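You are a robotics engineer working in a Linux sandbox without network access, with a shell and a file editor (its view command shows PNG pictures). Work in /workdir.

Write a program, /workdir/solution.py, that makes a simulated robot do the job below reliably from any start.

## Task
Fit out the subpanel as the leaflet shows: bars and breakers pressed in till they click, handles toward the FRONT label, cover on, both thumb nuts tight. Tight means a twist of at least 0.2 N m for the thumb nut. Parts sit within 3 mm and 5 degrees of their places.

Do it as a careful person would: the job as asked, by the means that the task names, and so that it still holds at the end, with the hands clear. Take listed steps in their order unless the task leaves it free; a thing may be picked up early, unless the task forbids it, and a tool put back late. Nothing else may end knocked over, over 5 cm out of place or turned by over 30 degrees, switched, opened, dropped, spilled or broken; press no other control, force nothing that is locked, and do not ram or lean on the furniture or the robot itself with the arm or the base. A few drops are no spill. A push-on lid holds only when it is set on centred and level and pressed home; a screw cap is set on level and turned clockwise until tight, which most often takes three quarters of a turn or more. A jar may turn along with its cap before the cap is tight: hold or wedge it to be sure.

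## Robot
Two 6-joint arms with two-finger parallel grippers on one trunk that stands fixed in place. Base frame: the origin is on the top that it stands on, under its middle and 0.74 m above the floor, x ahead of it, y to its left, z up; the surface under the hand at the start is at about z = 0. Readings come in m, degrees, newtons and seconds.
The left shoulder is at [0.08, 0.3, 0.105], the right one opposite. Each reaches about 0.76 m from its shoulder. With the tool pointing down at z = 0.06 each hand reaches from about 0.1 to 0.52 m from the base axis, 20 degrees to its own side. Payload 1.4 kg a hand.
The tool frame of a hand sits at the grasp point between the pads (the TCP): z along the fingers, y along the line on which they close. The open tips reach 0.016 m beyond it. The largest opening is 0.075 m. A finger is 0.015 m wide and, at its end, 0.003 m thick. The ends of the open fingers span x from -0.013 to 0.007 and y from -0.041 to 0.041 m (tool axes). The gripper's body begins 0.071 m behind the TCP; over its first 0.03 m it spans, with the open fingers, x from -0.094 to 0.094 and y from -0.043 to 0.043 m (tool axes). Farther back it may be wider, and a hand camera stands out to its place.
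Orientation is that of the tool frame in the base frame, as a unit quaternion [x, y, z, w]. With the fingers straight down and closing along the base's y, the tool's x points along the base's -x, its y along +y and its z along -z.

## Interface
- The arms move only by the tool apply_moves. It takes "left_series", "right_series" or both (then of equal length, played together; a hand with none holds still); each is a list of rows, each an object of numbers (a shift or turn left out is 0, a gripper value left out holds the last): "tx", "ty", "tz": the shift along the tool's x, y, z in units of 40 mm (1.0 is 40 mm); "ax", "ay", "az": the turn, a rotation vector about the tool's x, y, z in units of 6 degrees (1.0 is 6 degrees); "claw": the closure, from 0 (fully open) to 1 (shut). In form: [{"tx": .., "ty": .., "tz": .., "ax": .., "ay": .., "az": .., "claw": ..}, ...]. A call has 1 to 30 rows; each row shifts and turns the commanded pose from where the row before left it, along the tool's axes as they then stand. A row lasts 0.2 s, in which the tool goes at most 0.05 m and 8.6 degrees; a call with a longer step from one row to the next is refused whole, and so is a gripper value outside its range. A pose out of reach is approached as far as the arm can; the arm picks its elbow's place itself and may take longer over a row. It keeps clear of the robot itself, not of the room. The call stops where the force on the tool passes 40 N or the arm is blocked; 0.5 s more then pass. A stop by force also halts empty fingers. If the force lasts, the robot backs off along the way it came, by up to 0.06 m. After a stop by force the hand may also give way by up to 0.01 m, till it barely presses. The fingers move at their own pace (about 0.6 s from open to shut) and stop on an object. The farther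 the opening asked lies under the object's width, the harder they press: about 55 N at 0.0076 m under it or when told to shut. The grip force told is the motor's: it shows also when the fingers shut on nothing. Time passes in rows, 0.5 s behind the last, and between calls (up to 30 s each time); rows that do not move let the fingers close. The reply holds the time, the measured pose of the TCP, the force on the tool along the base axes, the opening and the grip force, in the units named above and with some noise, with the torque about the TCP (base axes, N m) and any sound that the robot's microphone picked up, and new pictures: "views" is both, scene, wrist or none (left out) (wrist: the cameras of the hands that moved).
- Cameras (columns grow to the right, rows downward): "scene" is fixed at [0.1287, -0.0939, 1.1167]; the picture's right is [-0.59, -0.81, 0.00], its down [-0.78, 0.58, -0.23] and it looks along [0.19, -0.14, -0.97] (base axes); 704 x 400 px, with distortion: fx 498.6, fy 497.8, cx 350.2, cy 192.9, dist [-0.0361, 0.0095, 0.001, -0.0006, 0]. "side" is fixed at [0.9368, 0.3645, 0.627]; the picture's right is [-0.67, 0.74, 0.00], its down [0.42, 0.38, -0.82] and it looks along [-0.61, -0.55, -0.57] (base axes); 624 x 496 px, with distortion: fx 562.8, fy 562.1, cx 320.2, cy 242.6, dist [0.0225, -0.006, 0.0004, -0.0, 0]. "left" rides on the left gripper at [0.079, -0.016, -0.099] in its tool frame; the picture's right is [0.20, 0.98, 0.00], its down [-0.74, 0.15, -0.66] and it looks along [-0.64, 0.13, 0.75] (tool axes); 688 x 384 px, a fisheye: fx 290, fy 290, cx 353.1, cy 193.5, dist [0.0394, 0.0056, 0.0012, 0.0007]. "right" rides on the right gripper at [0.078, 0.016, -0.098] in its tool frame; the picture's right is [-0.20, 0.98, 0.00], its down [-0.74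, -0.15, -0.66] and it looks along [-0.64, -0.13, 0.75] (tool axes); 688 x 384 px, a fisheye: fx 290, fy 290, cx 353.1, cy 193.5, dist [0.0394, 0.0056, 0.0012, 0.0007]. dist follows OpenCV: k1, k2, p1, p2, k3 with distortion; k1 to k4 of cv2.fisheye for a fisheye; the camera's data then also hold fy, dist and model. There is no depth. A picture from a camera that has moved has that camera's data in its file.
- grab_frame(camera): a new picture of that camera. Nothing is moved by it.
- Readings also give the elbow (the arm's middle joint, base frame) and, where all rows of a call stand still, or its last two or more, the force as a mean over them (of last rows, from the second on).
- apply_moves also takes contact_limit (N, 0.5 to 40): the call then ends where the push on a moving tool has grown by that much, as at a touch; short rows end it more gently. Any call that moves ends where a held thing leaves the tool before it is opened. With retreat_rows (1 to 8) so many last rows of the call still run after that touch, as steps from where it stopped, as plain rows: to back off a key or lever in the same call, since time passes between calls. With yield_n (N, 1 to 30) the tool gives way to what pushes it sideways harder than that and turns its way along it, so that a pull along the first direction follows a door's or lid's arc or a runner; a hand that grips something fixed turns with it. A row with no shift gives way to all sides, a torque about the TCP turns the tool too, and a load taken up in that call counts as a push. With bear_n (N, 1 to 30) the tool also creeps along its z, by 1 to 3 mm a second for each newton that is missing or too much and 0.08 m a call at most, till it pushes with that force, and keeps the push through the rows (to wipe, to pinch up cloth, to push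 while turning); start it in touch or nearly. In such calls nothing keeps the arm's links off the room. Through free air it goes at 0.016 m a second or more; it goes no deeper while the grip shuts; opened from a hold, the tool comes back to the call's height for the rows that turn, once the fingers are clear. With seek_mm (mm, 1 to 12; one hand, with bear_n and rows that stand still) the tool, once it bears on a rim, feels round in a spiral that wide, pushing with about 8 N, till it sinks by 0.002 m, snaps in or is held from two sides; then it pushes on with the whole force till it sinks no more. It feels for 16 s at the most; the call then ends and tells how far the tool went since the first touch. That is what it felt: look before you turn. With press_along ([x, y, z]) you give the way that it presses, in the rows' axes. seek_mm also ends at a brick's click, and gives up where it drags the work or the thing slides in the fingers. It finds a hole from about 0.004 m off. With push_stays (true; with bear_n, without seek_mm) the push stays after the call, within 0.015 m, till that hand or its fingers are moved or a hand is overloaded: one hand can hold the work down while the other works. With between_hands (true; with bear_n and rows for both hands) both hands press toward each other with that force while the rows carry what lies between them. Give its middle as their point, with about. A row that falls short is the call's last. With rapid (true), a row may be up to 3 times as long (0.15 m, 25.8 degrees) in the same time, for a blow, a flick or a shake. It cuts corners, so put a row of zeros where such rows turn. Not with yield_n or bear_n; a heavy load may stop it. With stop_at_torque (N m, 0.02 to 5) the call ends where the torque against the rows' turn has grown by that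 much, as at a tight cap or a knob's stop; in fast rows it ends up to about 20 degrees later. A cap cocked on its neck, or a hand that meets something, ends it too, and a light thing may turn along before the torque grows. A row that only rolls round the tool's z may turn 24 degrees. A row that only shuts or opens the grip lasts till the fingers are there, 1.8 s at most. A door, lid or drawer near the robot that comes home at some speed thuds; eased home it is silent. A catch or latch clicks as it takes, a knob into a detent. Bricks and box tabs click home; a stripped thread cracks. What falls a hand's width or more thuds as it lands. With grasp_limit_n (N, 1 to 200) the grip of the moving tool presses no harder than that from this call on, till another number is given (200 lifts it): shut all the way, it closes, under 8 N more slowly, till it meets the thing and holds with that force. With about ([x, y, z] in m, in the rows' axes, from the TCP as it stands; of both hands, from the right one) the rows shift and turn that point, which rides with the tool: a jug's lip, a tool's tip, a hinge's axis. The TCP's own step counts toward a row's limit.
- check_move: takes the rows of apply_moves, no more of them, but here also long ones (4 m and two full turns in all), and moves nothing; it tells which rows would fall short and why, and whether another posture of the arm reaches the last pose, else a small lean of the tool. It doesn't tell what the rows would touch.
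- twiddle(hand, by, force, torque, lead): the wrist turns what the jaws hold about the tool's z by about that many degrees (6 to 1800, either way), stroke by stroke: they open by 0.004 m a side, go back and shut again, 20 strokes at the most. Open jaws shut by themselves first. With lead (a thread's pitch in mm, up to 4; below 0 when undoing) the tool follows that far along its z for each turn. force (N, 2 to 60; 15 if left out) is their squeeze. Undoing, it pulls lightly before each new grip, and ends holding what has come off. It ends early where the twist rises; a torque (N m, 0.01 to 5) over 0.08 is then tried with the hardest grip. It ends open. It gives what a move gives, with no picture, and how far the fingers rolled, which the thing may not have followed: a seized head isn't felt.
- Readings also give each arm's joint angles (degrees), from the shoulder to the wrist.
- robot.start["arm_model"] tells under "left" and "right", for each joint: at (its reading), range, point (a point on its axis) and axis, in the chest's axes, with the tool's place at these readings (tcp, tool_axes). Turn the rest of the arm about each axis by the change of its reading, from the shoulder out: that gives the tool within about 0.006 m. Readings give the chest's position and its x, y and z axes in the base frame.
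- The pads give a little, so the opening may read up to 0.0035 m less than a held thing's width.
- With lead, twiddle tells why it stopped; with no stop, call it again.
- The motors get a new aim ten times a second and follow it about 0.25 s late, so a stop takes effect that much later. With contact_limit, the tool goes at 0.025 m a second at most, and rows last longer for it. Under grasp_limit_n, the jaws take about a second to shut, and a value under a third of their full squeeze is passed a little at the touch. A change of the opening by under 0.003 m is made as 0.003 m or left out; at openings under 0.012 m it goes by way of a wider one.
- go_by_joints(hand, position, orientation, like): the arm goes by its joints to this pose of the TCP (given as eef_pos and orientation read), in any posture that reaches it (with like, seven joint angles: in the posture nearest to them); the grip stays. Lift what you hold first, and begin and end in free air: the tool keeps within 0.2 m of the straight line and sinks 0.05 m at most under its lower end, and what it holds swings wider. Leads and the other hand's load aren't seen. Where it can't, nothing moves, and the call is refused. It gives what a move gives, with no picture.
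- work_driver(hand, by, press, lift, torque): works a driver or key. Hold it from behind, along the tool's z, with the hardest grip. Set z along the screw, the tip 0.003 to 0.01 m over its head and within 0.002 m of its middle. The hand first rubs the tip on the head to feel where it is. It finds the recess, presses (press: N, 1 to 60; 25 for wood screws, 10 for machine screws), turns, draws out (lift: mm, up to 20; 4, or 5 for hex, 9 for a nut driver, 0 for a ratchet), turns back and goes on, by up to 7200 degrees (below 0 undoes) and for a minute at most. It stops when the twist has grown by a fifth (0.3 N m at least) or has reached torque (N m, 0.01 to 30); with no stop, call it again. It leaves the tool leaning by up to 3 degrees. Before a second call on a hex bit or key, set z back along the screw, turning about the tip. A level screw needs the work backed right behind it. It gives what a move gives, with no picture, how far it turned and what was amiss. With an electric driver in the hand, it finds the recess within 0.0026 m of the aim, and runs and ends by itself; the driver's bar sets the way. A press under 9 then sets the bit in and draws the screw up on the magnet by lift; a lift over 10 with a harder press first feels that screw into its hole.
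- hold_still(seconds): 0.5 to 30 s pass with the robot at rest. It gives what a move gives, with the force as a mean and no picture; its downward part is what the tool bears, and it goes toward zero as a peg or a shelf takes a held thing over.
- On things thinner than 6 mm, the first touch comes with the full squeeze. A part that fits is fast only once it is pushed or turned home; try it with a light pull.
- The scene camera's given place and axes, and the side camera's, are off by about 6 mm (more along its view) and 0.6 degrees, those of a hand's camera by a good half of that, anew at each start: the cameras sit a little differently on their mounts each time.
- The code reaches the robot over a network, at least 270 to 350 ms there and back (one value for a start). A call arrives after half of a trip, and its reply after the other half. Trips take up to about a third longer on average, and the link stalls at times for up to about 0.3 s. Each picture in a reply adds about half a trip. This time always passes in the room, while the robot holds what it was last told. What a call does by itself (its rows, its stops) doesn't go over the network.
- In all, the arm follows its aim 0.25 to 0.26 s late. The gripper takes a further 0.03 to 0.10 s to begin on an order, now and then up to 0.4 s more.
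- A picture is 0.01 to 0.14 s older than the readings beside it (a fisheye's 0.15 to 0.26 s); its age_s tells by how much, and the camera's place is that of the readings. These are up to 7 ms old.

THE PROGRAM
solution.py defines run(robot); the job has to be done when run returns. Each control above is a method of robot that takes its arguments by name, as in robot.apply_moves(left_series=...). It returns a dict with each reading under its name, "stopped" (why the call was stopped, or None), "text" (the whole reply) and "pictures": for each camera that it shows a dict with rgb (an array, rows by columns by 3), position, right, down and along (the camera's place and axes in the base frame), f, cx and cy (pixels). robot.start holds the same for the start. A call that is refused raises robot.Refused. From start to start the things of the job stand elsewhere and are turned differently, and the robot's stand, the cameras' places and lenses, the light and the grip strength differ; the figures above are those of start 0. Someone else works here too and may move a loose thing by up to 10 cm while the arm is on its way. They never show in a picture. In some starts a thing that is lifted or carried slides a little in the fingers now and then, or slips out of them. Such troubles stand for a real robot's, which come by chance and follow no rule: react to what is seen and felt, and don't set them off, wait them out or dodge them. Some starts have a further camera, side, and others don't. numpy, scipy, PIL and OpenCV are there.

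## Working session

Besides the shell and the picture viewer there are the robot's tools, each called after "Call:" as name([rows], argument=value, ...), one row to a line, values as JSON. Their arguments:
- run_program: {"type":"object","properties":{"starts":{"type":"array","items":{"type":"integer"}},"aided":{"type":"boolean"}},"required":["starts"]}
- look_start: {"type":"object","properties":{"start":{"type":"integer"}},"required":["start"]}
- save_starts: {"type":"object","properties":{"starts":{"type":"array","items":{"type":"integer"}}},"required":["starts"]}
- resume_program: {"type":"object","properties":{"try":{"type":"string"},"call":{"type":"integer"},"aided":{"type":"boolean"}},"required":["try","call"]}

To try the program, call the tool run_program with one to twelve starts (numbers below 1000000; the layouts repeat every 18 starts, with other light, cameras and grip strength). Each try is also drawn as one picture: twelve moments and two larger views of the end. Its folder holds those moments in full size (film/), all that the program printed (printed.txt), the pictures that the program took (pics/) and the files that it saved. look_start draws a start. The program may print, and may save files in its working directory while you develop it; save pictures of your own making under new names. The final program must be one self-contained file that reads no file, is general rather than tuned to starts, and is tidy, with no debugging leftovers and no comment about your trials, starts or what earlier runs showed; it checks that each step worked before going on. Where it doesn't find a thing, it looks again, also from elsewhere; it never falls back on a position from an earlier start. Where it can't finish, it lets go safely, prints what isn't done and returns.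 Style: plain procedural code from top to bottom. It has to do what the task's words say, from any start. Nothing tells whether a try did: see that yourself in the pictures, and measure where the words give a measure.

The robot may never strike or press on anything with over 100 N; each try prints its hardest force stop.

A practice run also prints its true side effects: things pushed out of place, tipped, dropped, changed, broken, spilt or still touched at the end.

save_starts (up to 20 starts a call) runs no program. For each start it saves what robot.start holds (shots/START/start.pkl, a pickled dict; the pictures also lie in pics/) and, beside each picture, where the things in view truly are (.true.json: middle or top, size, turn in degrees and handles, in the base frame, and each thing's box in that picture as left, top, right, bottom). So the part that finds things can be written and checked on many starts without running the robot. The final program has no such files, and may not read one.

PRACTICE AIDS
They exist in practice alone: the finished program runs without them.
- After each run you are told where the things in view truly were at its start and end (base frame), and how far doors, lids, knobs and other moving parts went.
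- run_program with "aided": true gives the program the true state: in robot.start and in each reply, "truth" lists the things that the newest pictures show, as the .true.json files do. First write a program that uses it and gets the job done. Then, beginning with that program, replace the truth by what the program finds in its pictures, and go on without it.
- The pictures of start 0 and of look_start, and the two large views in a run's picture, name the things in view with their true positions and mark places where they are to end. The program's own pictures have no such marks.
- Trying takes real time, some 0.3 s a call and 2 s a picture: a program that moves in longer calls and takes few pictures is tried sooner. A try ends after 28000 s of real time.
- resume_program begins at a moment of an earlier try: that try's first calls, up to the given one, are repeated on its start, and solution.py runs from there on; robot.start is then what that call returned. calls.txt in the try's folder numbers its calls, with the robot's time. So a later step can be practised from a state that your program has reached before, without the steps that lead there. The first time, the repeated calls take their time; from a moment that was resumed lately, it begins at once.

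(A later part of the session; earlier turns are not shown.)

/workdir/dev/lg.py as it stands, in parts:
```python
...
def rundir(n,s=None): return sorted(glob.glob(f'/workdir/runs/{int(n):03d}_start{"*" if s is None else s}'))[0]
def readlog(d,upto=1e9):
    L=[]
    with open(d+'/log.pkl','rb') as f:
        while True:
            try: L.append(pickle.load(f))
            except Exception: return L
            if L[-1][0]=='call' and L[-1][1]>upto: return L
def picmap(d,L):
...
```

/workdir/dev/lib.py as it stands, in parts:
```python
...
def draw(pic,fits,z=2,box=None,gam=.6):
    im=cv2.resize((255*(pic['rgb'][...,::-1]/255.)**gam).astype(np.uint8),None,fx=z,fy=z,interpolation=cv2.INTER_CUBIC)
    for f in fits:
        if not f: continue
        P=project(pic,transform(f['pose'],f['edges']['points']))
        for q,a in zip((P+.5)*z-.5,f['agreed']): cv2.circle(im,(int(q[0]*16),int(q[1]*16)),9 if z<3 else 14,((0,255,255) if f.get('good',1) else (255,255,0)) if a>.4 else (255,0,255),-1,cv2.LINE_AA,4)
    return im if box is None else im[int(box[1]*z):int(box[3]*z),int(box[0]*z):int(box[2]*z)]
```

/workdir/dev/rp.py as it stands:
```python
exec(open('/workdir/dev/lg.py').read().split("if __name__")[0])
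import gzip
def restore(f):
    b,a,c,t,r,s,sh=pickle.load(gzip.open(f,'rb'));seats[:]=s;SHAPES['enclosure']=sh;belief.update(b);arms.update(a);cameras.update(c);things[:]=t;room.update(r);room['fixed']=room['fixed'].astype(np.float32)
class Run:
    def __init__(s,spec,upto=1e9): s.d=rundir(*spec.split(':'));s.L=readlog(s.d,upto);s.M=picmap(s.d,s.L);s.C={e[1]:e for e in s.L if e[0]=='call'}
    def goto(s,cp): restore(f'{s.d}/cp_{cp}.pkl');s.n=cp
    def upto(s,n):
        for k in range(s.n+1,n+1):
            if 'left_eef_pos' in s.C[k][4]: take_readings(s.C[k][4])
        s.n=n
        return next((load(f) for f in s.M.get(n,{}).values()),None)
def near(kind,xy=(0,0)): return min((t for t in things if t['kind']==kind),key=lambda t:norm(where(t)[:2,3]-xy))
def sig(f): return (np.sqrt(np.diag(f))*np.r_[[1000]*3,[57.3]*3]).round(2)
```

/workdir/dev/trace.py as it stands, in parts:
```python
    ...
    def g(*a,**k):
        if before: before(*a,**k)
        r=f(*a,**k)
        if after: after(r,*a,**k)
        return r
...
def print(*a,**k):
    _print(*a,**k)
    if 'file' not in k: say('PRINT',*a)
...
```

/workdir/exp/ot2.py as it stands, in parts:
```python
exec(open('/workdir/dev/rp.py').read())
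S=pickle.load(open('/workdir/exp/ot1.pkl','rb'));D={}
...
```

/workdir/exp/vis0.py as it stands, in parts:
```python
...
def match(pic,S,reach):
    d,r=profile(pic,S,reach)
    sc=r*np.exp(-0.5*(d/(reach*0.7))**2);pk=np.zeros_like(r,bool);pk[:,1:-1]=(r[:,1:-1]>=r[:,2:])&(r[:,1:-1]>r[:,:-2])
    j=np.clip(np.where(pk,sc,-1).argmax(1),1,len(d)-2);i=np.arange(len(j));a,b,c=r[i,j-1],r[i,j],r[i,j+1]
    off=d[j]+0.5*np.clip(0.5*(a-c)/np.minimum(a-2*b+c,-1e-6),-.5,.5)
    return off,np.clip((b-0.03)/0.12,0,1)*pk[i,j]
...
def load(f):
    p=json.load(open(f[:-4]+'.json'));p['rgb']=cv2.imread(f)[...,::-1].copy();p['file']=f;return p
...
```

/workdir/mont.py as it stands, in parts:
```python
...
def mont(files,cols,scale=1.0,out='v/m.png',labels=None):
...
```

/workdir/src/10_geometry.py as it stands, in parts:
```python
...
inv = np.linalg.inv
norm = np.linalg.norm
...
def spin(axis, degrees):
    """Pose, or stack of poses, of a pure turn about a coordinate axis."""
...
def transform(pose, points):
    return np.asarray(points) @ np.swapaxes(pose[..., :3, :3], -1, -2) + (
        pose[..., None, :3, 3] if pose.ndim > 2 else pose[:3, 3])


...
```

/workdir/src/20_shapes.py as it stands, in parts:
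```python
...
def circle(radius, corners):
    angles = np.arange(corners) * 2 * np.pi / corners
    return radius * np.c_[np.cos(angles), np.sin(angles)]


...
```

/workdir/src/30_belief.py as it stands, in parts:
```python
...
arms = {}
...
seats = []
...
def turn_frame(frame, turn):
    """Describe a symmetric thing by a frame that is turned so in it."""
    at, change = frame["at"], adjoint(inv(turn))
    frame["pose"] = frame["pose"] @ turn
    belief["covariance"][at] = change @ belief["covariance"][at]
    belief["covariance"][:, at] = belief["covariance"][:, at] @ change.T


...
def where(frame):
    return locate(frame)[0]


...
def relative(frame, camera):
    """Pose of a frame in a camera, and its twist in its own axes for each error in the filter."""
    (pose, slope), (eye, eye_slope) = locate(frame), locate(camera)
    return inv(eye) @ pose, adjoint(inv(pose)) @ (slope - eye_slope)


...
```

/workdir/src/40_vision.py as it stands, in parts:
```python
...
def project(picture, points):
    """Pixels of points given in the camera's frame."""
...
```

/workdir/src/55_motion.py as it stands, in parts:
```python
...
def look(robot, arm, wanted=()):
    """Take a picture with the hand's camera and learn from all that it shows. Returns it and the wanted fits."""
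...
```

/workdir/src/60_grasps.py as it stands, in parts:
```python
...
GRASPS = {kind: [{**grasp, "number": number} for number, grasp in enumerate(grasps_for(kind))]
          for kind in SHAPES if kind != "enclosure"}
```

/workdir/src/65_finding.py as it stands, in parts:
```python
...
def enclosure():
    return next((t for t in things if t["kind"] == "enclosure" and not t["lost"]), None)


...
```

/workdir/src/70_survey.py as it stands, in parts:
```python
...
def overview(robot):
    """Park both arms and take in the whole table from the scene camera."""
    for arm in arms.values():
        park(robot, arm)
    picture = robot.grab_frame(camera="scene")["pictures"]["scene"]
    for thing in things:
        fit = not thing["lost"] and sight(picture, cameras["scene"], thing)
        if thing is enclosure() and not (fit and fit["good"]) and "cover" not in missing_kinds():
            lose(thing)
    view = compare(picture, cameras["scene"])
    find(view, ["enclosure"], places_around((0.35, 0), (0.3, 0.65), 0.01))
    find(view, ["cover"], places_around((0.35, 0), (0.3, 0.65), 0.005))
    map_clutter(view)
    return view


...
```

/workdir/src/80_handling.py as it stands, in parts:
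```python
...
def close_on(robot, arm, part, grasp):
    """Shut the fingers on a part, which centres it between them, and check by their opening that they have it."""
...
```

```bash
cd /workdir; cat > exp/nt1.py <<'EOF'
import glob,re
for d in sorted(glob.glob('/workdir/runs/02[3-9]_*')+glob.glob('/workdir/runs/03*')):
    try: L=open(d+'/trace.txt').read().split('\n')
    except: continue
    hand=goal=None
    for i,l in enumerate(L):
        m=re.match(r'\[\d+\] == nut .* (left|right) g',l)
        if m: hand=m[1][0]
        m=re.match(r'\[\d+\]  goal (\d+)',l)
        if m: goal=m[1]
        if 'bear [0, 0, -4]' in l and goal in('14','15') :
            B=[x for x in L[i:i+5] if 'bear' in x][:3]
            if len(B)<3: continue
            o=[[float(v) for v in re.findall(r'-?\d+\.?\d*',x.split('off')[1])] for x in B]
            F=[[float(v) for v in re.findall(r'-?\d+\.?\d*',x.split('F')[1].split('off')[0])] for x in B]
            pre=[x for x in L[i-4:i] if ' off ' in x][-1:]
            pre=[float(v) for v in re.findall(r'-?\d+\.?\d*',pre[0].split('off')[1])] if pre else [0]*6
            bad=any('did not take' in x for x in L[i:i+7])
            print(d[-11:].replace('_start',':'),l.split()[0],hand,goal,'FAIL' if bad else 'ok  ','pre',pre[:2],'b1',o[0][:3],F[0][2],'b2',o[1][:3],F[1][2],'b3',o[2][2],F[2][2])
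EOF
python exp/nt1.py
```

```text
026:27 [20] None 14 ok   pre [-0.8, -0.1] b1 [-0.6, 0.3, 0.2] 4.2 b2 [-0.1, 0.2, 0.1] 4.2 b3 -3.6 -7.0
026:27 [168] r 15 ok   pre [0.1, -0.5] b1 [-0.5, 0.2, 8.8] 12.8 b2 [0.4, -0.5, 3.2] 8.7 b3 0.0 -4.5
028:36 [955] r 15 ok   pre [0.3, -0.8] b1 [0.3, 1.4, -1.9] 0.8 b2 [-0.2, 0.6, -2.0] 4.6 b3 -5.3 -8.5
028:36 [1057] l 14 ok   pre [-0.8, 0.1] b1 [-0.9, 1.0, -1.6] 3.5 b2 [1.4, -1.0, -2.6] 4.9 b3 -5.4 -7.6
028:37 [628] r 15 ok   pre [-0.6, -0.7] b1 [0.6, -0.1, -0.7] 3.7 b2 [1.3, 0.7, -1.4] 4.3 b3 -4.2 -7.2
028:37 [746] r 14 ok   pre [0.1, -0.3] b1 [-0.3, -0.9, 0.1] 4.6 b2 [-0.6, -0.6, -0.7] 5.7 b3 -4.1 -9.4
028:38 [706] r 15 ok   pre [-0.2, 0.1] b1 [-0.1, -0.1, -0.1] 2.2 b2 [-1.0, -0.0, -0.8] 4.9 b3 -4.0 -7.4
028:38 [812] l 14 ok   pre [-0.6, -0.4] b1 [0.3, 0.2, -0.6] -1.3 b2 [0.9, -0.4, -1.0] 2.3 b3 -4.6 -9.5
028:39 [631] r 15 FAIL pre [0.5, -0.1] b1 [0.1, 1.4, 4.2] 8.0 b2 [1.9, 2.1, 4.8] 6.1 b3 4.7 -0.6
028:39 [657] r 15 ok   pre [1.3, -1.0] b1 [0.4, 0.3, -0.3] 2.7 b2 [1.3, -0.6, -0.6] 4.6 b3 -3.3 -8.9
028:39 [780] l 14 ok   pre [-0.1, -0.8] b1 [0.3, 1.1, -0.8] 2.3 b2 [0.5, 1.2, -1.6] 4.3 b3 -4.8 -10.2
028:40 [548] r 15 FAIL pre [0.5, 0.5] b1 [0.8, 0.1, -2.7] 0.1 b2 [1.7, -0.6, -11.1] -1.0 b3 2.9 -2.1
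028:40 [562] r 14 FAIL pre [0.2, 0.8] b1 [1.0, 0.2, -3.0] -0.9 b2 [0.7, -1.0, -5.4] 0.6 b3 5.1 -0.7
028:40 [579] r 15 FAIL pre [0.4, -0.5] b1 [-0.8, 0.1, 4.0] 7.6 b2 [-2.7, -2.4, 3.6] 6.9 b3 5.1 -1.3
028:40 [612] r 14 FAIL pre [-0.2, 0.4] b1 [2.7, 0.6, -1.8] -0.3 b2 [0.4, 0.7, -4.2] -1.4 b3 6.0 -1.3
028:40 [629] r 15 FAIL pre [-0.9, 0.2] b1 [0.4, -0.1, -2.3] -1.1 b2 [2.2, 0.3, -8.8] -0.5 b3 4.2 -1.3
028:40 [643] r 14 FAIL pre [0.3, -0.4] b1 [0.8, 0.6, -2.9] 0.4 b2 [1.7, -0.6, -6.0] -0.6 b3 3.8 -0.7
028:40 [660] r 15 FAIL pre [0.1, 0.8] b1 [0.3, 0.2, -1.3] 2.3 b2 [-0.8, 2.6, -2.0] 4.2 b3 5.3 -1.0
028:40 [680] r 14 FAIL pre [0.4, 0.3] b1 [1.8, 0.6, -2.5] -0.4 b2 [1.8, 0.6, -6.0] -1.6 b3 4.5 -1.4
028:40 [697] r 15 FAIL pre [-0.1, 0.2] b1 [0.5, 0.2, -3.8] -0.2 b2 [1.8, -0.3, -10.8] 0.4 b3 4.1 -0.5
028:40 [731] r 14 FAIL pre [-0.9, 0.2] b1 [-1.1, -0.6, -1.6] 0.2 b2 [-1.0, 0.6, -5.0] 0.3 b3 5.4 -1.5
028:41 [482] r 14 ok   pre [0.8, -0.3] b1 [0.5, -0.7, -0.2] 2.7 b2 [1.1, -0.6, -1.3] 4.9 b3 -4.3 -10.7
028:41 [611] r 15 ok   pre [0.3, 0.0] b1 [0.2, 0.1, 2.2] 6.4 b2 [1.7, -0.7, -2.8] 4.0 b3 -5.3 -8.7
028:43 [630] r 15 ok   pre [-0.5, -0.0] b1 [-0.6, -0.2, -0.7] 2.2 b2 [-0.9, -1.1, -1.7] 7.0 b3 -4.2 -6.9
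028:43 [741] l 14 ok   pre [-0.5, 0.3] b1 [-0.4, -0.6, -1.7] 1.1 b2 [-1.3, 1.0, -1.3] 3.8 b3 -4.2 -7.5
030:59 [686] r 14 FAIL pre [0.7, -0.2] b1 [-0.7, 0.9, 3.2] 7.5 b2 [1.1, 1.0, 2.9] 6.6 b3 3.8 -0.3
030:59 [699] r 15 FAIL pre [-0.1, 0.4] b1 [0.0, -0.5, 1.6] 7.7 b2 [1.4, 0.4, 1.5] 6.7 b3 4.2 -0.7
030:59 [719] r 14 FAIL pre [0.3, 0.1] b1 [0.0, 1.0, 2.9] 7.4 b2 [0.6, 1.7, 2.6] 6.4 b3 3.1 -1.1
030:59 [741] r 15 FAIL pre [0.3, -0.5] b1 [-0.1, -0.3, 1.6] 1.8 b2 [1.0, 0.9, 1.4] 4.7 b3 2.8 -1.3
030:59 [761] r 14 FAIL pre [0.7, -0.0] b1 [0.4, 0.7, 2.3] 7.5 b2 [1.6, 2.8, 2.3] 7.4 b3 2.1 -0.8
030:59 [774] r 15 FAIL pre [0.6, -0.3] b1 [-0.5, 0.1, 1.5] 3.3 b2 [0.8, 2.7, 1.8] 6.0 b3 2.4 -1.5
030:59 [813] r 14 ok   pre [-0.2, -0.8] b1 [-1.0, -1.1, -1.1] -0.1 b2 [-0.9, 1.0, -2.4] 3.7 b3 -5.3 -10.1
030:59 [928] r 15 FAIL pre [-0.1, 0.1] b1 [0.2, -0.4, 0.8] 7.5 b2 [-1.6, 0.4, 1.2] 6.7 b3 3.8 -1.1
030:59 [944] r 15 FAIL pre [-0.7, -1.1] b1 [-1.2, 0.7, 1.4] 3.7 b2 [-0.0, -2.0, 1.5] 4.0 b3 8.5 -0.8
030:59 [960] r 15 FAIL pre [0.1, 0.1] b1 [-0.0, 0.1, 1.0] 6.9 b2 [0.1, -0.2, 1.2] 6.3 b3 4.4 -0.6
030:59 [973] r 15 FAIL pre [0.5, -0.3] b1 [-0.0, 0.6, 1.0] 6.3 b2 [-0.1, -1.9, 1.1] 6.5 b3 5.4 -1.5
030:59 [989] r 15 ok   pre [-0.2, -0.9] b1 [-0.4, 1.0, 1.0] 4.8 b2 [-1.2, 1.2, -3.5] 4.1 b3 -6.3 -11.2
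030:60 [755] r 15 FAIL pre [0.3, -1.4] b1 [-0.1, 1.3, 3.3] 7.6 b2 [1.5, 1.7, 4.0] 7.7 b3 2.4 -1.1
030:60 [1248] l 14 ok   pre [0.2, -0.3] b1 [0.4, 0.1, -0.4] 3.3 b2 [-0.4, -0.0, -1.2] 4.5 b3 -4.1 -9.6
030:61 [692] r 14 ok   pre [0.8, -0.1] b1 [0.1, 0.3, 0.7] 3.8 b2 [0.8, -0.3, -1.2] 5.9 b3 -4.2 -9.6
030:61 [862] r 15 ok   pre [0.6, 0.4] b1 [0.0, 0.5, -0.7] 2.5 b2 [1.0, -1.3, -1.0] 4.5 b3 -4.0 -8.9
030:62 [640] r 14 ok   pre [0.4, -0.3] b1 [0.5, 0.4, 0.8] 6.3 b2 [0.8, 0.3, -0.2] 3.6 b3 -3.7 -10.5
030:62 [776] r 15 ok   pre [-0.4, -0.7] b1 [0.8, -0.7, -0.8] 3.3 b2 [1.6, -0.6, -1.8] 5.3 b3 -4.5 -10.6
```

```bash
cd /workdir; cat > exp/nt2.py <<'EOF'
exec(open('/workdir/dev/rp.py').read())
MODE=float(sys.argv[1])
_m=measure
def measure(picture,camera,frame,slack=0.0):
    if frame.get('kind')=='nut':
        pose=relative(frame,camera)[0];way=np.r_[transform(pose,frame['shape']['middle'])@pose[:3,:3],0,0,0]
        slack=slack+np.outer(way,way)*MODE**2
    return _m(picture,camera,frame,slack)
class Fake:
    Refused=KeyError
def send(robot,arm,aims,claw=None,still=0,**o): return CUR[0]
CUR=[None]
for spec in sys.argv[2:]:
    R=Run(spec);lines=open(R.d+'/trace.txt').read().split('\n')
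    for i,l in enumerate(lines):
        m=re.match(r'\[(\d+)\] == nut st0 \[\s*(-?\d+)\s+(-?\d+)\] (\w+) g(\d+)/',l)
        if not m or m[5] not in '01': continue
        cp=int(m[1]);hand=m[4];R.goto(cp);arm=arms[hand]
        for t in things: t.setdefault('fallen',False)
        part=near('nut',np.array([int(m[2]),int(m[3])])/1000);grasp=GRASPS['nut'][int(m[5])];goal=None;out=[]
        for l2 in lines[i+1:]:
            m2=re.match(r'\[(\d+)\] +(\S+) ?(.*)',l2)
            if not m2: continue
            c=int(m2[1])
            if m2[2]=='look':
                pic=R.upto(c);CUR[0]={'pictures':{hand:pic}}
                look(None,arm,[part]+[enclosure()]*('enc' in m2[3]))
            elif m2[2]=='width':
                R.upto(c)
                # side: the round nut's frame is turned to face the fingers
                rel=inv(where(part))@where(arm)@inv(grasp['pose']);turn_frame(part,spin(Z,np.degrees(np.arctan2(rel[1,0],rel[0,0]))))
                close_on(None,arm,part,grasp)
            elif m2[2]=='goal':
                if not m2[3][0].isdigit(): break
                goal=seats[int(m2[3].split()[0])]
            elif m2[2]=='bear':
                R.upto(c);o=1000*(inv(where(enclosure())@goal['pose'])@where(part))[:3,3]-(0,0,6.5);out.append(o.round(1).tolist())
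                if len(out)==2: print(spec,c,hand[0],seats.index(goal) if 0 else goal['pose'][0,3],out,'was',[re.findall(r'off \[(.*?),(.*?),(.*?),',l2)[0]],flush=True);break
            elif m2[2]=='==': break
EOF
export OMP_NUM_THREADS=1; (python exp/nt2.py 0 028:36 028:37 028:38 028:39 028:41 028:43 030:59 030:60 030:61 030:62 > /tmp/a0 2>&1 &  python exp/nt2.py 0.08 028:36 028:37 028:38 028:39 028:41 028:43 030:59 030:60 030:61 030:62 > /tmp/a1 2>&1; wait); cat /tmp/a0; echo; cat /tmp/a1
```

```text
028:38 813 l -0.15 [[-0.3, 0.2, -0.7], [0.9, -0.4, -1.1]] was [('0.9', ' -0.4', ' -1.0')]
028:39 632 r 0.15 [[0.7, -1.3, 4.2], [-2.1, 1.9, 4.8]] was [('1.9', ' 2.1', ' 4.8')]
028:41 612 r 0.15 [[-0.1, 0.2, 2.2], [1.1, -1.5, -2.8]] was [('1.7', ' -0.7', ' -2.8')]
028:43 742 l -0.15 [[-0.3, 0.7, -1.7], [-0.2, -1.6, -1.4]] was [('-1.3', ' 1.0', ' -1.3')]
030:59 687 r -0.15 [[0.7, -0.9, 3.2], [-0.3, 1.5, 2.9]] was [('1.1', ' 1.0', ' 2.9')]
030:59 814 r -0.15 [[-1.3, -0.1, -1.1], [1.1, 1.2, -2.3]] was [('-0.9', ' 1.0', ' -2.4')]
030:59 929 r 0.15 [[-0.7, 0.7, 0.9], [0.9, -0.1, 1.3]] was [('-1.6', ' 0.4', ' 1.2')]
030:60 756 r 0.15 [[0.1, -1.3, 3.3], [-0.7, 2.2, 4.0]] was [('1.5', ' 1.7', ' 4.0')]
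030:60 1249 l -0.15 [[-0.2, 0.3, -0.4], [-0.4, 0.0, -1.2]] was [('-0.4', ' -0.0', ' -1.2')]
030:61 693 r -0.15 [[0.2, -0.3, 0.7], [-0.2, 0.9, -1.2]] was [('0.8', ' -0.3', ' -1.2')]
030:61 863 r 0.15 [[-0.0, -0.5, -0.7], [1.6, 0.2, -1.0]] was [('1.0', ' -1.3', ' -1.0')]
030:62 641 r -0.15 [[-0.3, -0.6, 0.5], [-0.3, 0.8, -0.3]] was [('0.8', ' 0.3', ' -0.2')]
030:62 777 r 0.15 [[0.2, 1.0, -0.8], [1.6, -0.6, -1.8]] was [('1.6', ' -0.6', ' -1.8')]

028:38 813 l -0.15 [[-0.7, 0.6, -1.3], [1.4, -0.3, -1.6]] was [('0.9', ' -0.4', ' -1.0')]
028:39 632 r 0.15 [[-0.1, -1.5, 3.2], [-1.9, 2.6, 3.8]] was [('1.9', ' 2.1', ' 4.8')]
028:41 612 r 0.15 [[-0.2, -0.4, 3.0], [0.7, -1.1, -2.0]] was [('1.7', ' -0.7', ' -2.8')]
028:43 742 l -0.15 [[-0.3, 1.1, -2.4], [0.1, -2.0, -2.0]] was [('-1.3', ' 1.0', ' -1.3')]
030:59 687 r -0.15 [[0.4, -0.8, 2.9], [-0.1, 1.6, 2.6]] was [('1.1', ' 1.0', ' 2.9')]
030:59 814 r -0.15 [[-1.1, -0.1, -0.9], [0.9, 1.1, -2.1]] was [('-0.9', ' 1.0', ' -2.4')]
030:59 929 r 0.15 [[-0.9, -0.4, 2.5], [-0.0, 0.7, 2.9]] was [('-1.6', ' 0.4', ' 1.2')]
030:60 756 r 0.15 [[0.1, -1.3, 3.3], [-0.6, 2.2, 3.9]] was [('1.5', ' 1.7', ' 4.0')]
030:60 1249 l -0.15 [[-0.3, 0.3, -0.6], [-0.4, 0.0, -1.3]] was [('-0.4', ' -0.0', ' -1.2')]
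030:61 693 r -0.15 [[0.0, -0.4, 0.4], [-0.2, 1.1, -1.5]] was [('0.8', ' -0.3', ' -1.2')]
030:61 863 r 0.15 [[-0.5, -0.4, -1.3], [1.8, 0.5, -1.6]] was [('1.0', ' -1.3', ' -1.0')]
030:62 641 r -0.15 [[0.1, -0.4, 1.4], [-0.4, 0.5, 0.3]] was [('0.8', ' 0.3', ' -0.2')]
030:62 777 r 0.15 [[0.1, 1.1, -0.9], [1.6, -0.6, -1.9]] was [('1.6', ' -0.6', ' -1.8')]
```

```bash
cd /workdir; cat dev/lg.py | head -60; python dev/lg.py 030:59 684,697,717,772,811,926 "on='nut',z=5,r=62,cols=3"
```

```text
exec(open('/workdir/dev/lib.py').read())
def rundir(n,s=None): return sorted(glob.glob(f'/workdir/runs/{int(n):03d}_start{"*" if s is None else s}'))[0]
def readlog(d,upto=1e9):
    L=[]
    with open(d+'/log.pkl','rb') as f:
        while True:
            try: L.append(pickle.load(f))
            except Exception: return L
            if L[-1][0]=='call' and L[-1][1]>upto: return L
def picmap(d,L):
    F=sorted(glob.glob(d+'/pics/*.png'),key=lambda f:int(os.path.basename(f).split('_')[0]));M={0:{}};Q={}
    for f in F:
        n,cam=os.path.basename(f)[:-4].split('_')[:2]
        if int(n)==0: M[0][cam]=f
        else: Q.setdefault(cam,[]).append(f)
    for e in L:
        if e[0]=='call':
            for cam in e[4].get('cams',[]):
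                if Q.get(cam): M.setdefault(e[1],{})[cam]=Q[cam].pop(0)
    return M
def view(specs,cols=2,z=1.1,box=None,out='v/m1.png',plain=False,on=None,r=70):
    """specs: list of (dir, calls); on='bra' crops round that kind's fit."""
    ims=[];lab=[]
    for d,calls in specs:
        L=readlog(d,max(calls));M=picmap(d,L)
        for c in calls:
            for cam,f in M.get(c,{}).items():
                E=[e for e in L if e[0]=='fit' and e[1]==c and e[2]==cam];p=load(f);b=box
                if on:
                    e=[e for e in E if e[3].startswith(on)];e=min(e,key=lambda e:norm(e[4]['pose'][:3,3])) if e else None
                    m=project(p,transform(e[4]['pose'],e[4]['edges']['points'].mean(0))) if e else np.array([344,200]);m=np.clip(m,(r*1.3,r),(688-r*1.3,384-r));b=(m[0]-r*1.3,m[1]-r,m[0]+r*1.3,m[1]+r)
                for pl in ((True,False) if plain=='both' else (plain,)):
                    ims.append(draw(p,[] if pl else [e[4] for e in E],z,b));lab.append(f'{c} {cam[0]} '+' '.join(f"{e[3][:2]}{e[4]['support']:.2f}" for e in E))
    mont(ims,cols,1,out,lab)
if __name__=='__main__' and sys.argv[0].endswith('lg.py'):
    A=sys.argv[1:];specs=[]
    while A and '=' not in A[0]: specs.append((rundir(*A[0].split(':')),[int(x) for x in A[1].split(',')]));A=A[2:]
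    view(specs,**eval('dict('+' '.join(A)+')'))
```

View /workdir/v/m1.png

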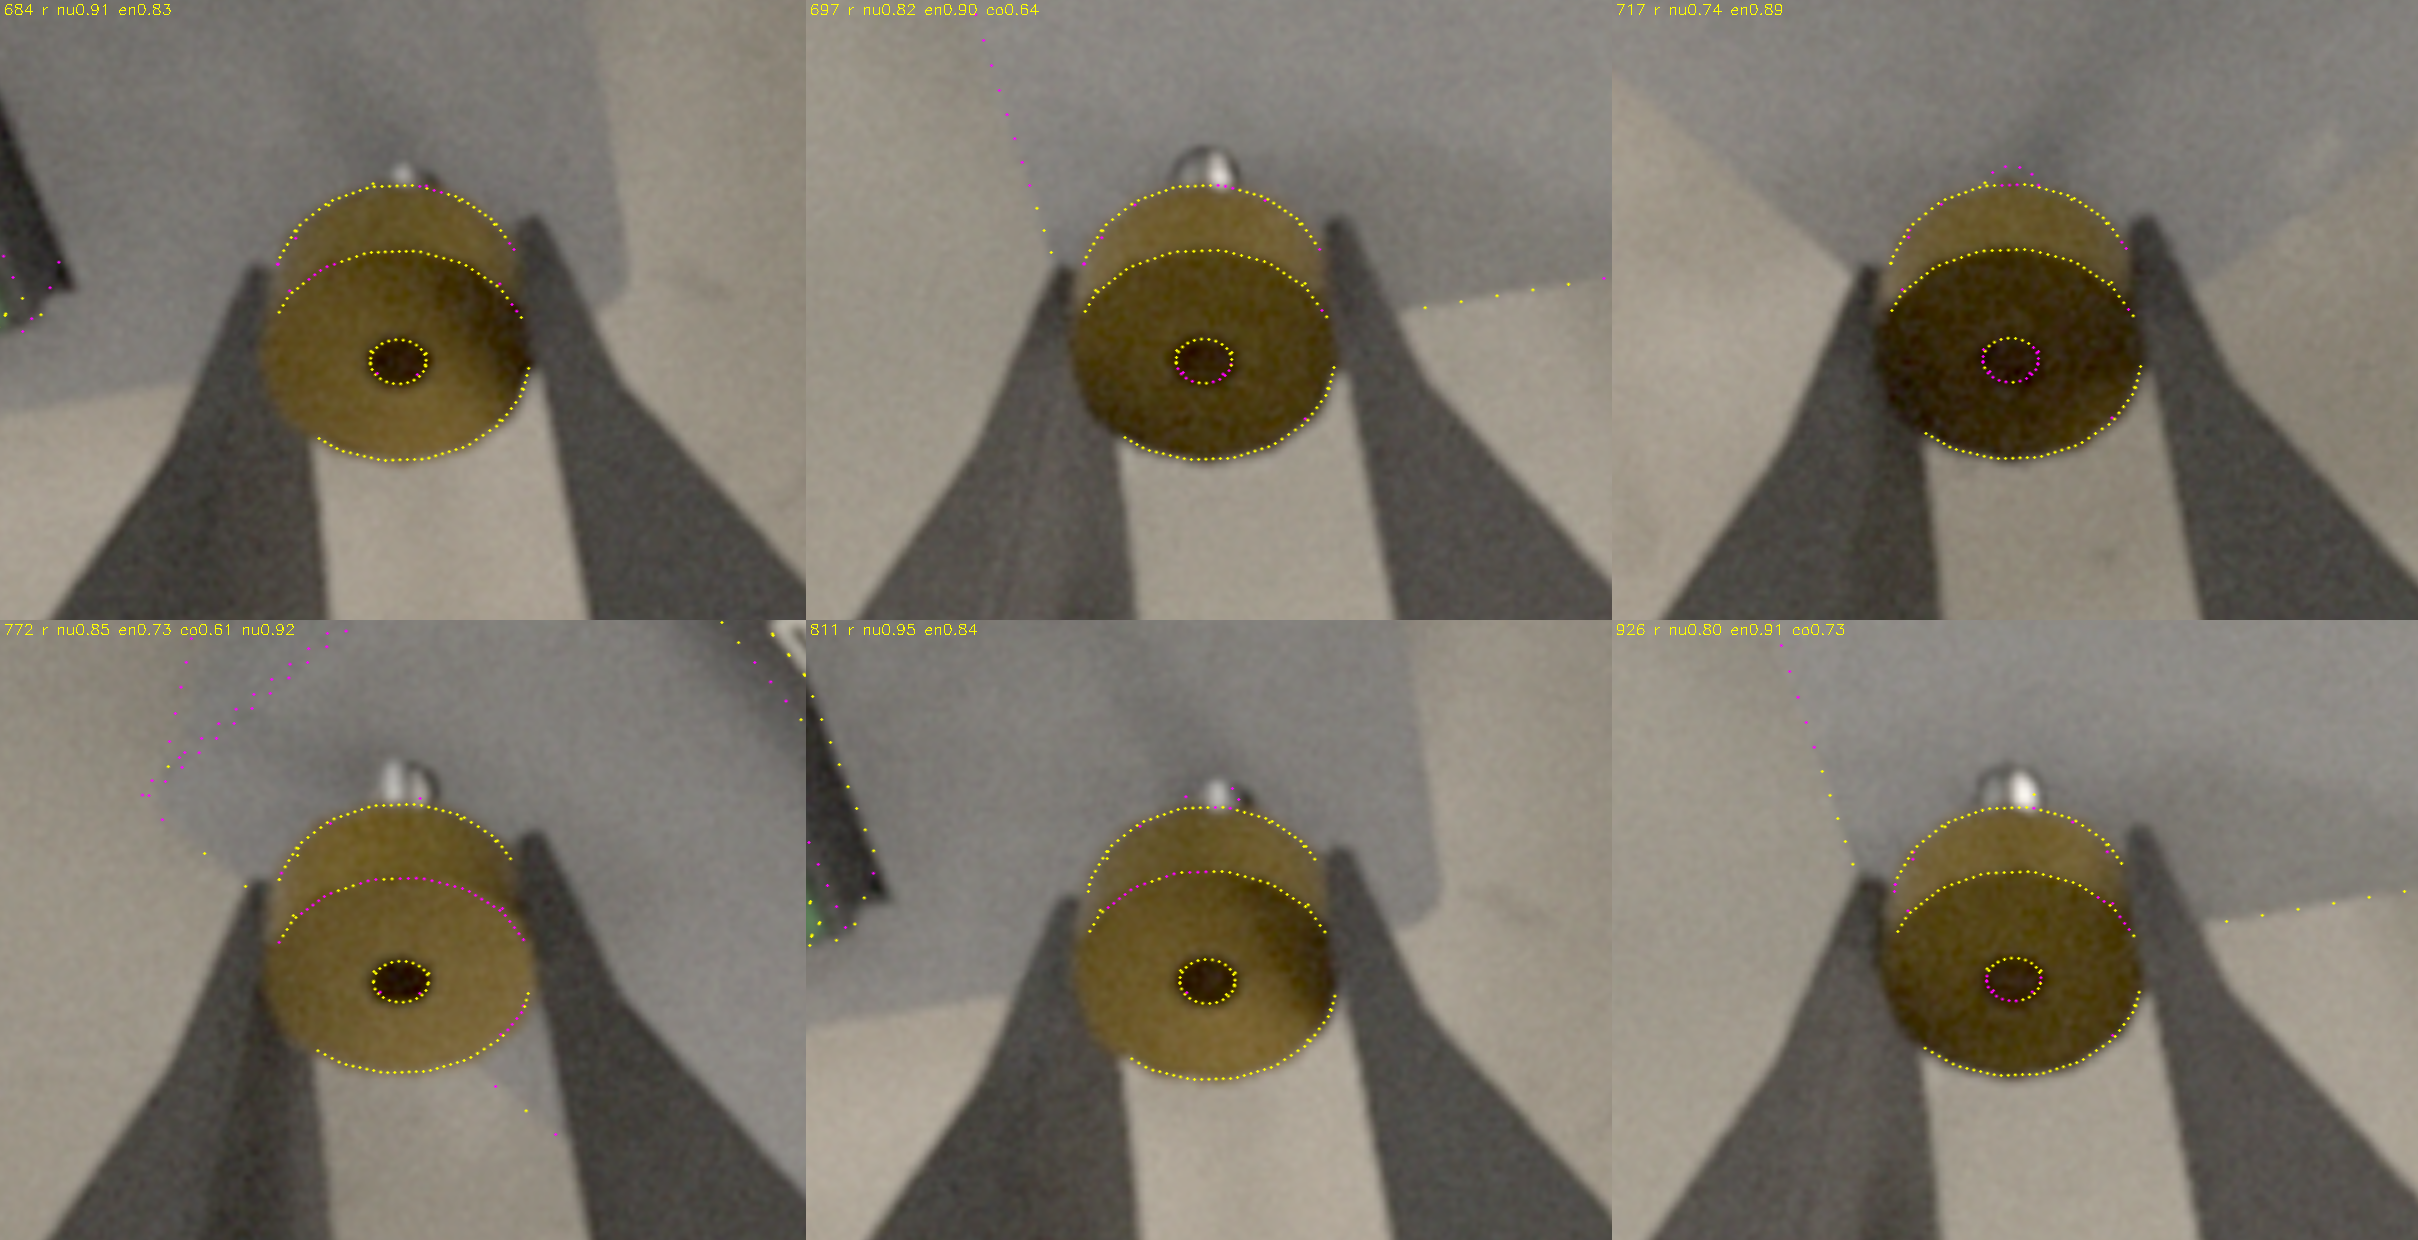

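```bash
cd /workdir; cat > exp/nt3.py <<'EOF'
exec(open('/workdir/dev/lg.py').read().split("if __name__")[0])
ims=[];lab=[];A=sys.argv[1:]
while A:
    d=rundir(*A[0].split(':'));calls=[int(x) for x in A[1].split(',')];L=readlog(d,max(calls));M=picmap(d,L)
    for c in calls:
        cam,f=list(M[c].items())[0];p=load(f)
        E=[e[4] for e in L if e[0]=='fit' and e[1]==c and e[3]=='enclosure'][-1]
        P=min([np.array([[s*.15,s*.064,.055]]) for s in (-1,1)],key=lambda P:norm(transform(E['pose'],P)))[0]
        m=project(p,transform(E['pose'],P));z=8;r=26
        im=draw(p,[],z)
        for h in (.055,.066):
            for q in (project(p,transform(E['pose'],np.c_[circle(.0031,14)+P[:2],np.full(14,h)]))+.5)*z-.5: cv2.circle(im,(int(q[0]),int(q[1])),1,(0,255,255) if h<.06 else (255,0,255),-1)
        ims.append(im[int((m[1]-r+6)*z):int((m[1]+r+6)*z),int((m[0]-r*.8)*z):int((m[0]+r*.8)*z)]);lab.append(f'{A[0]} {c} {"14" if P[0]<0 else "15"}')
    A=A[2:]
mont(ims,6,1,'v/m1.png',lab)
EOF
python exp/nt3.py 030:59 674,676,684,693,695,697,707,709,768,770,919,921,798,800,811 030:61 686,688,690
```

```text
Traceback (most recent call last):
  File "/workdir/exp/nt3.py", line 6, in <module>
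    cam,f=list(M[c].items())[0];p=load(f)
               ~^^^
KeyError: 686
```

View /workdir/v/m1.png

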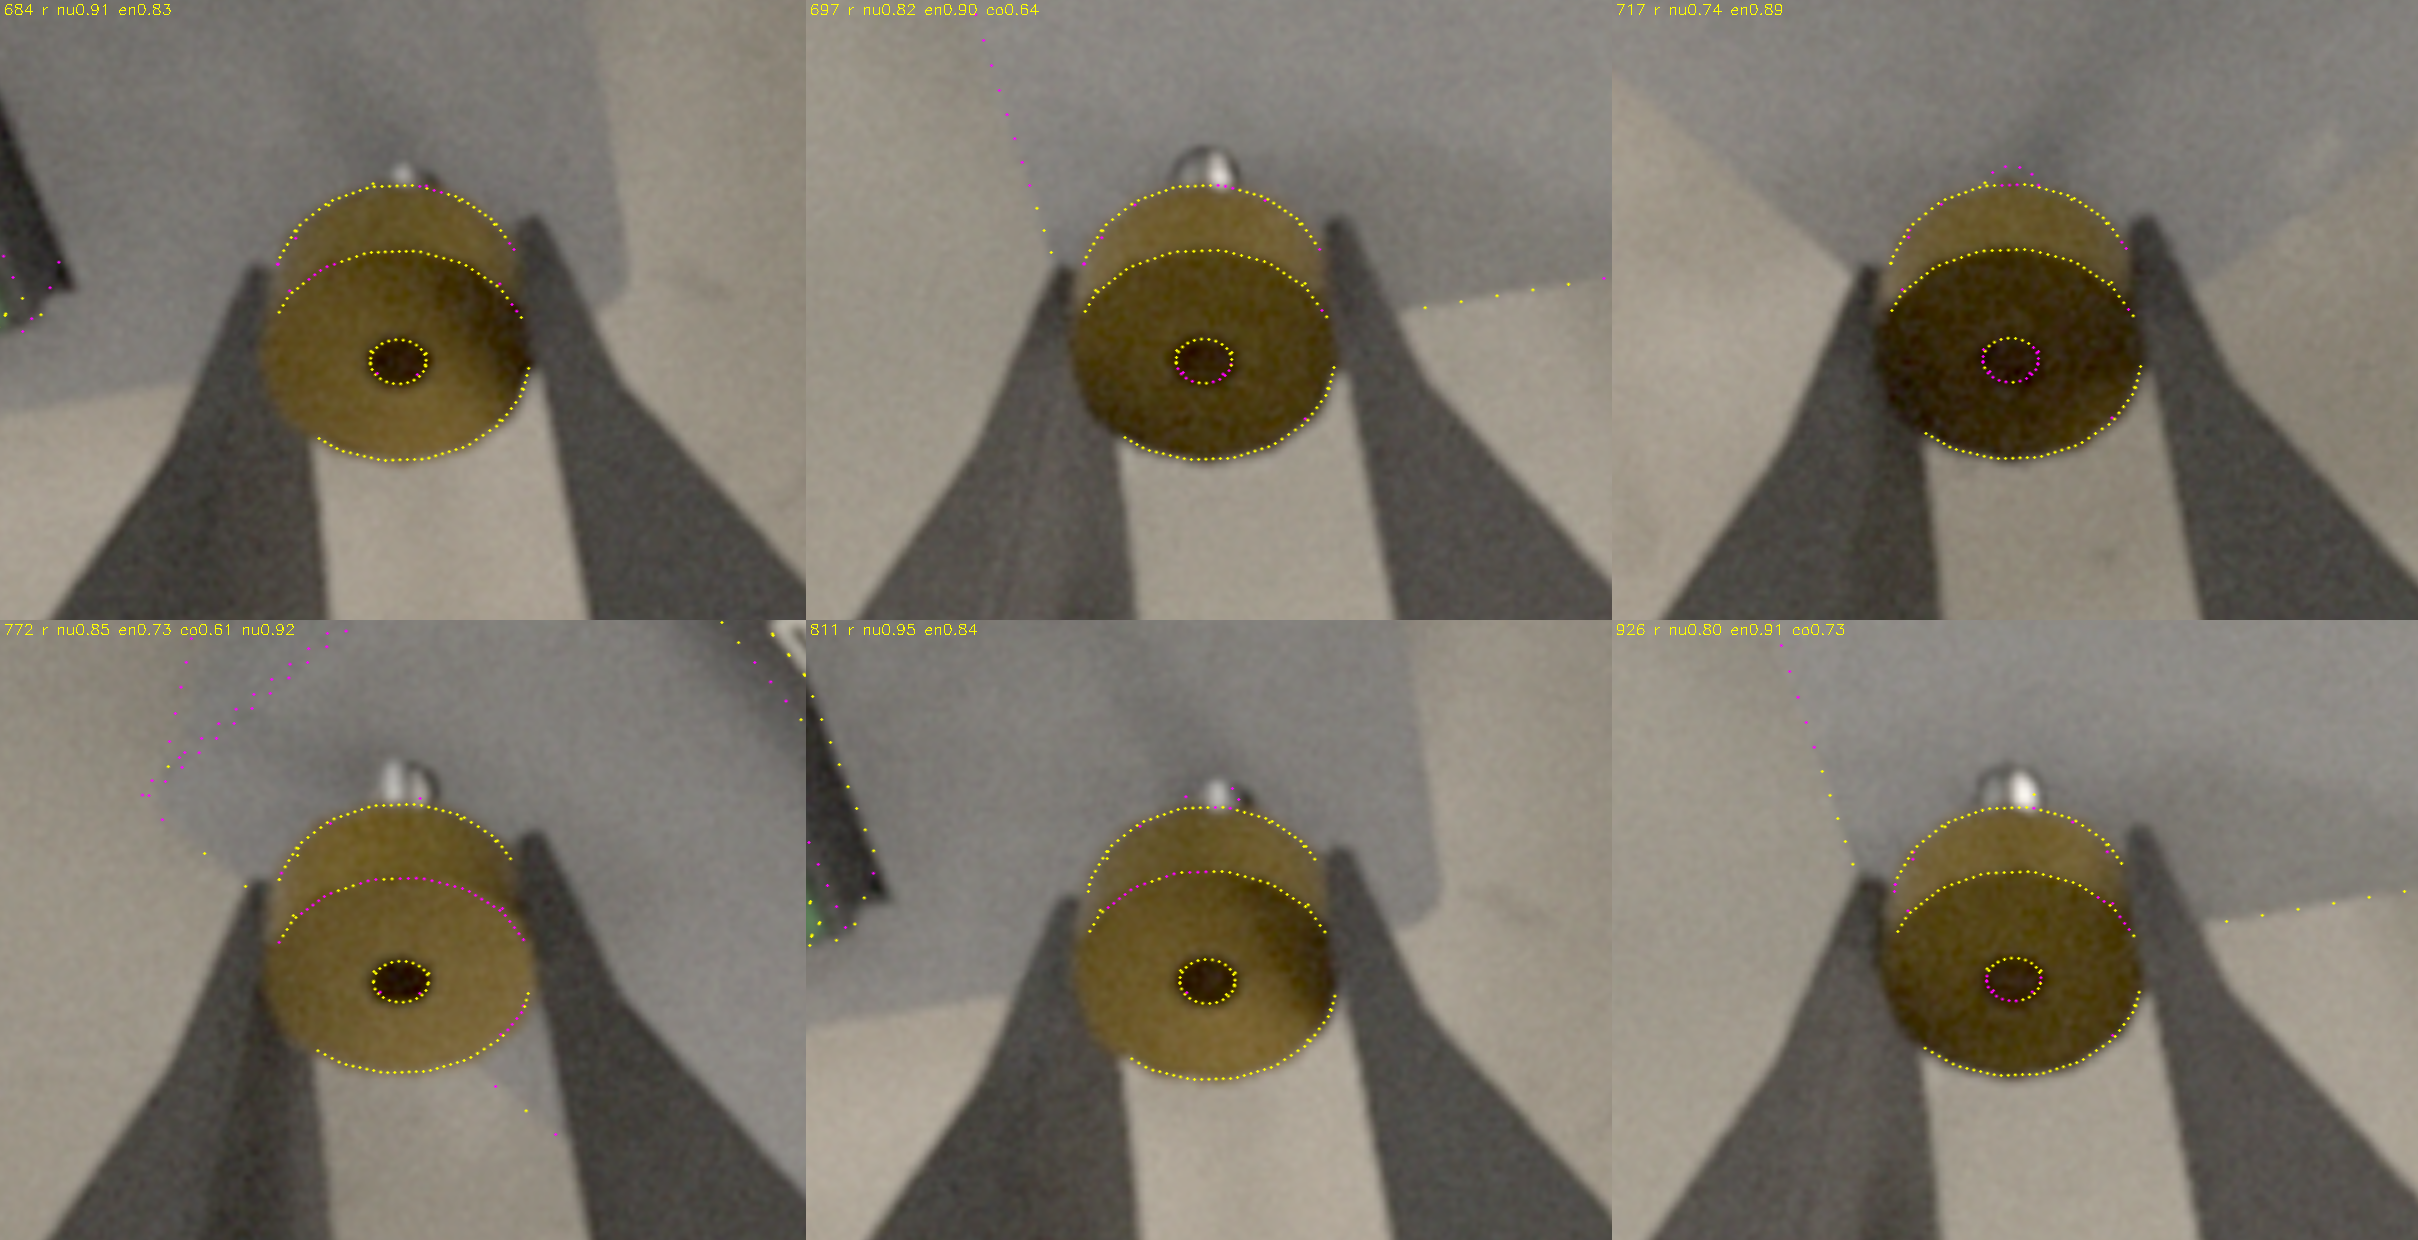

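```bash
cd /workdir; python exp/nt3.py 030:59 674,676,684,693,695,697,707,709,768,770,919,921 && echo ok
```

```text
ok
```

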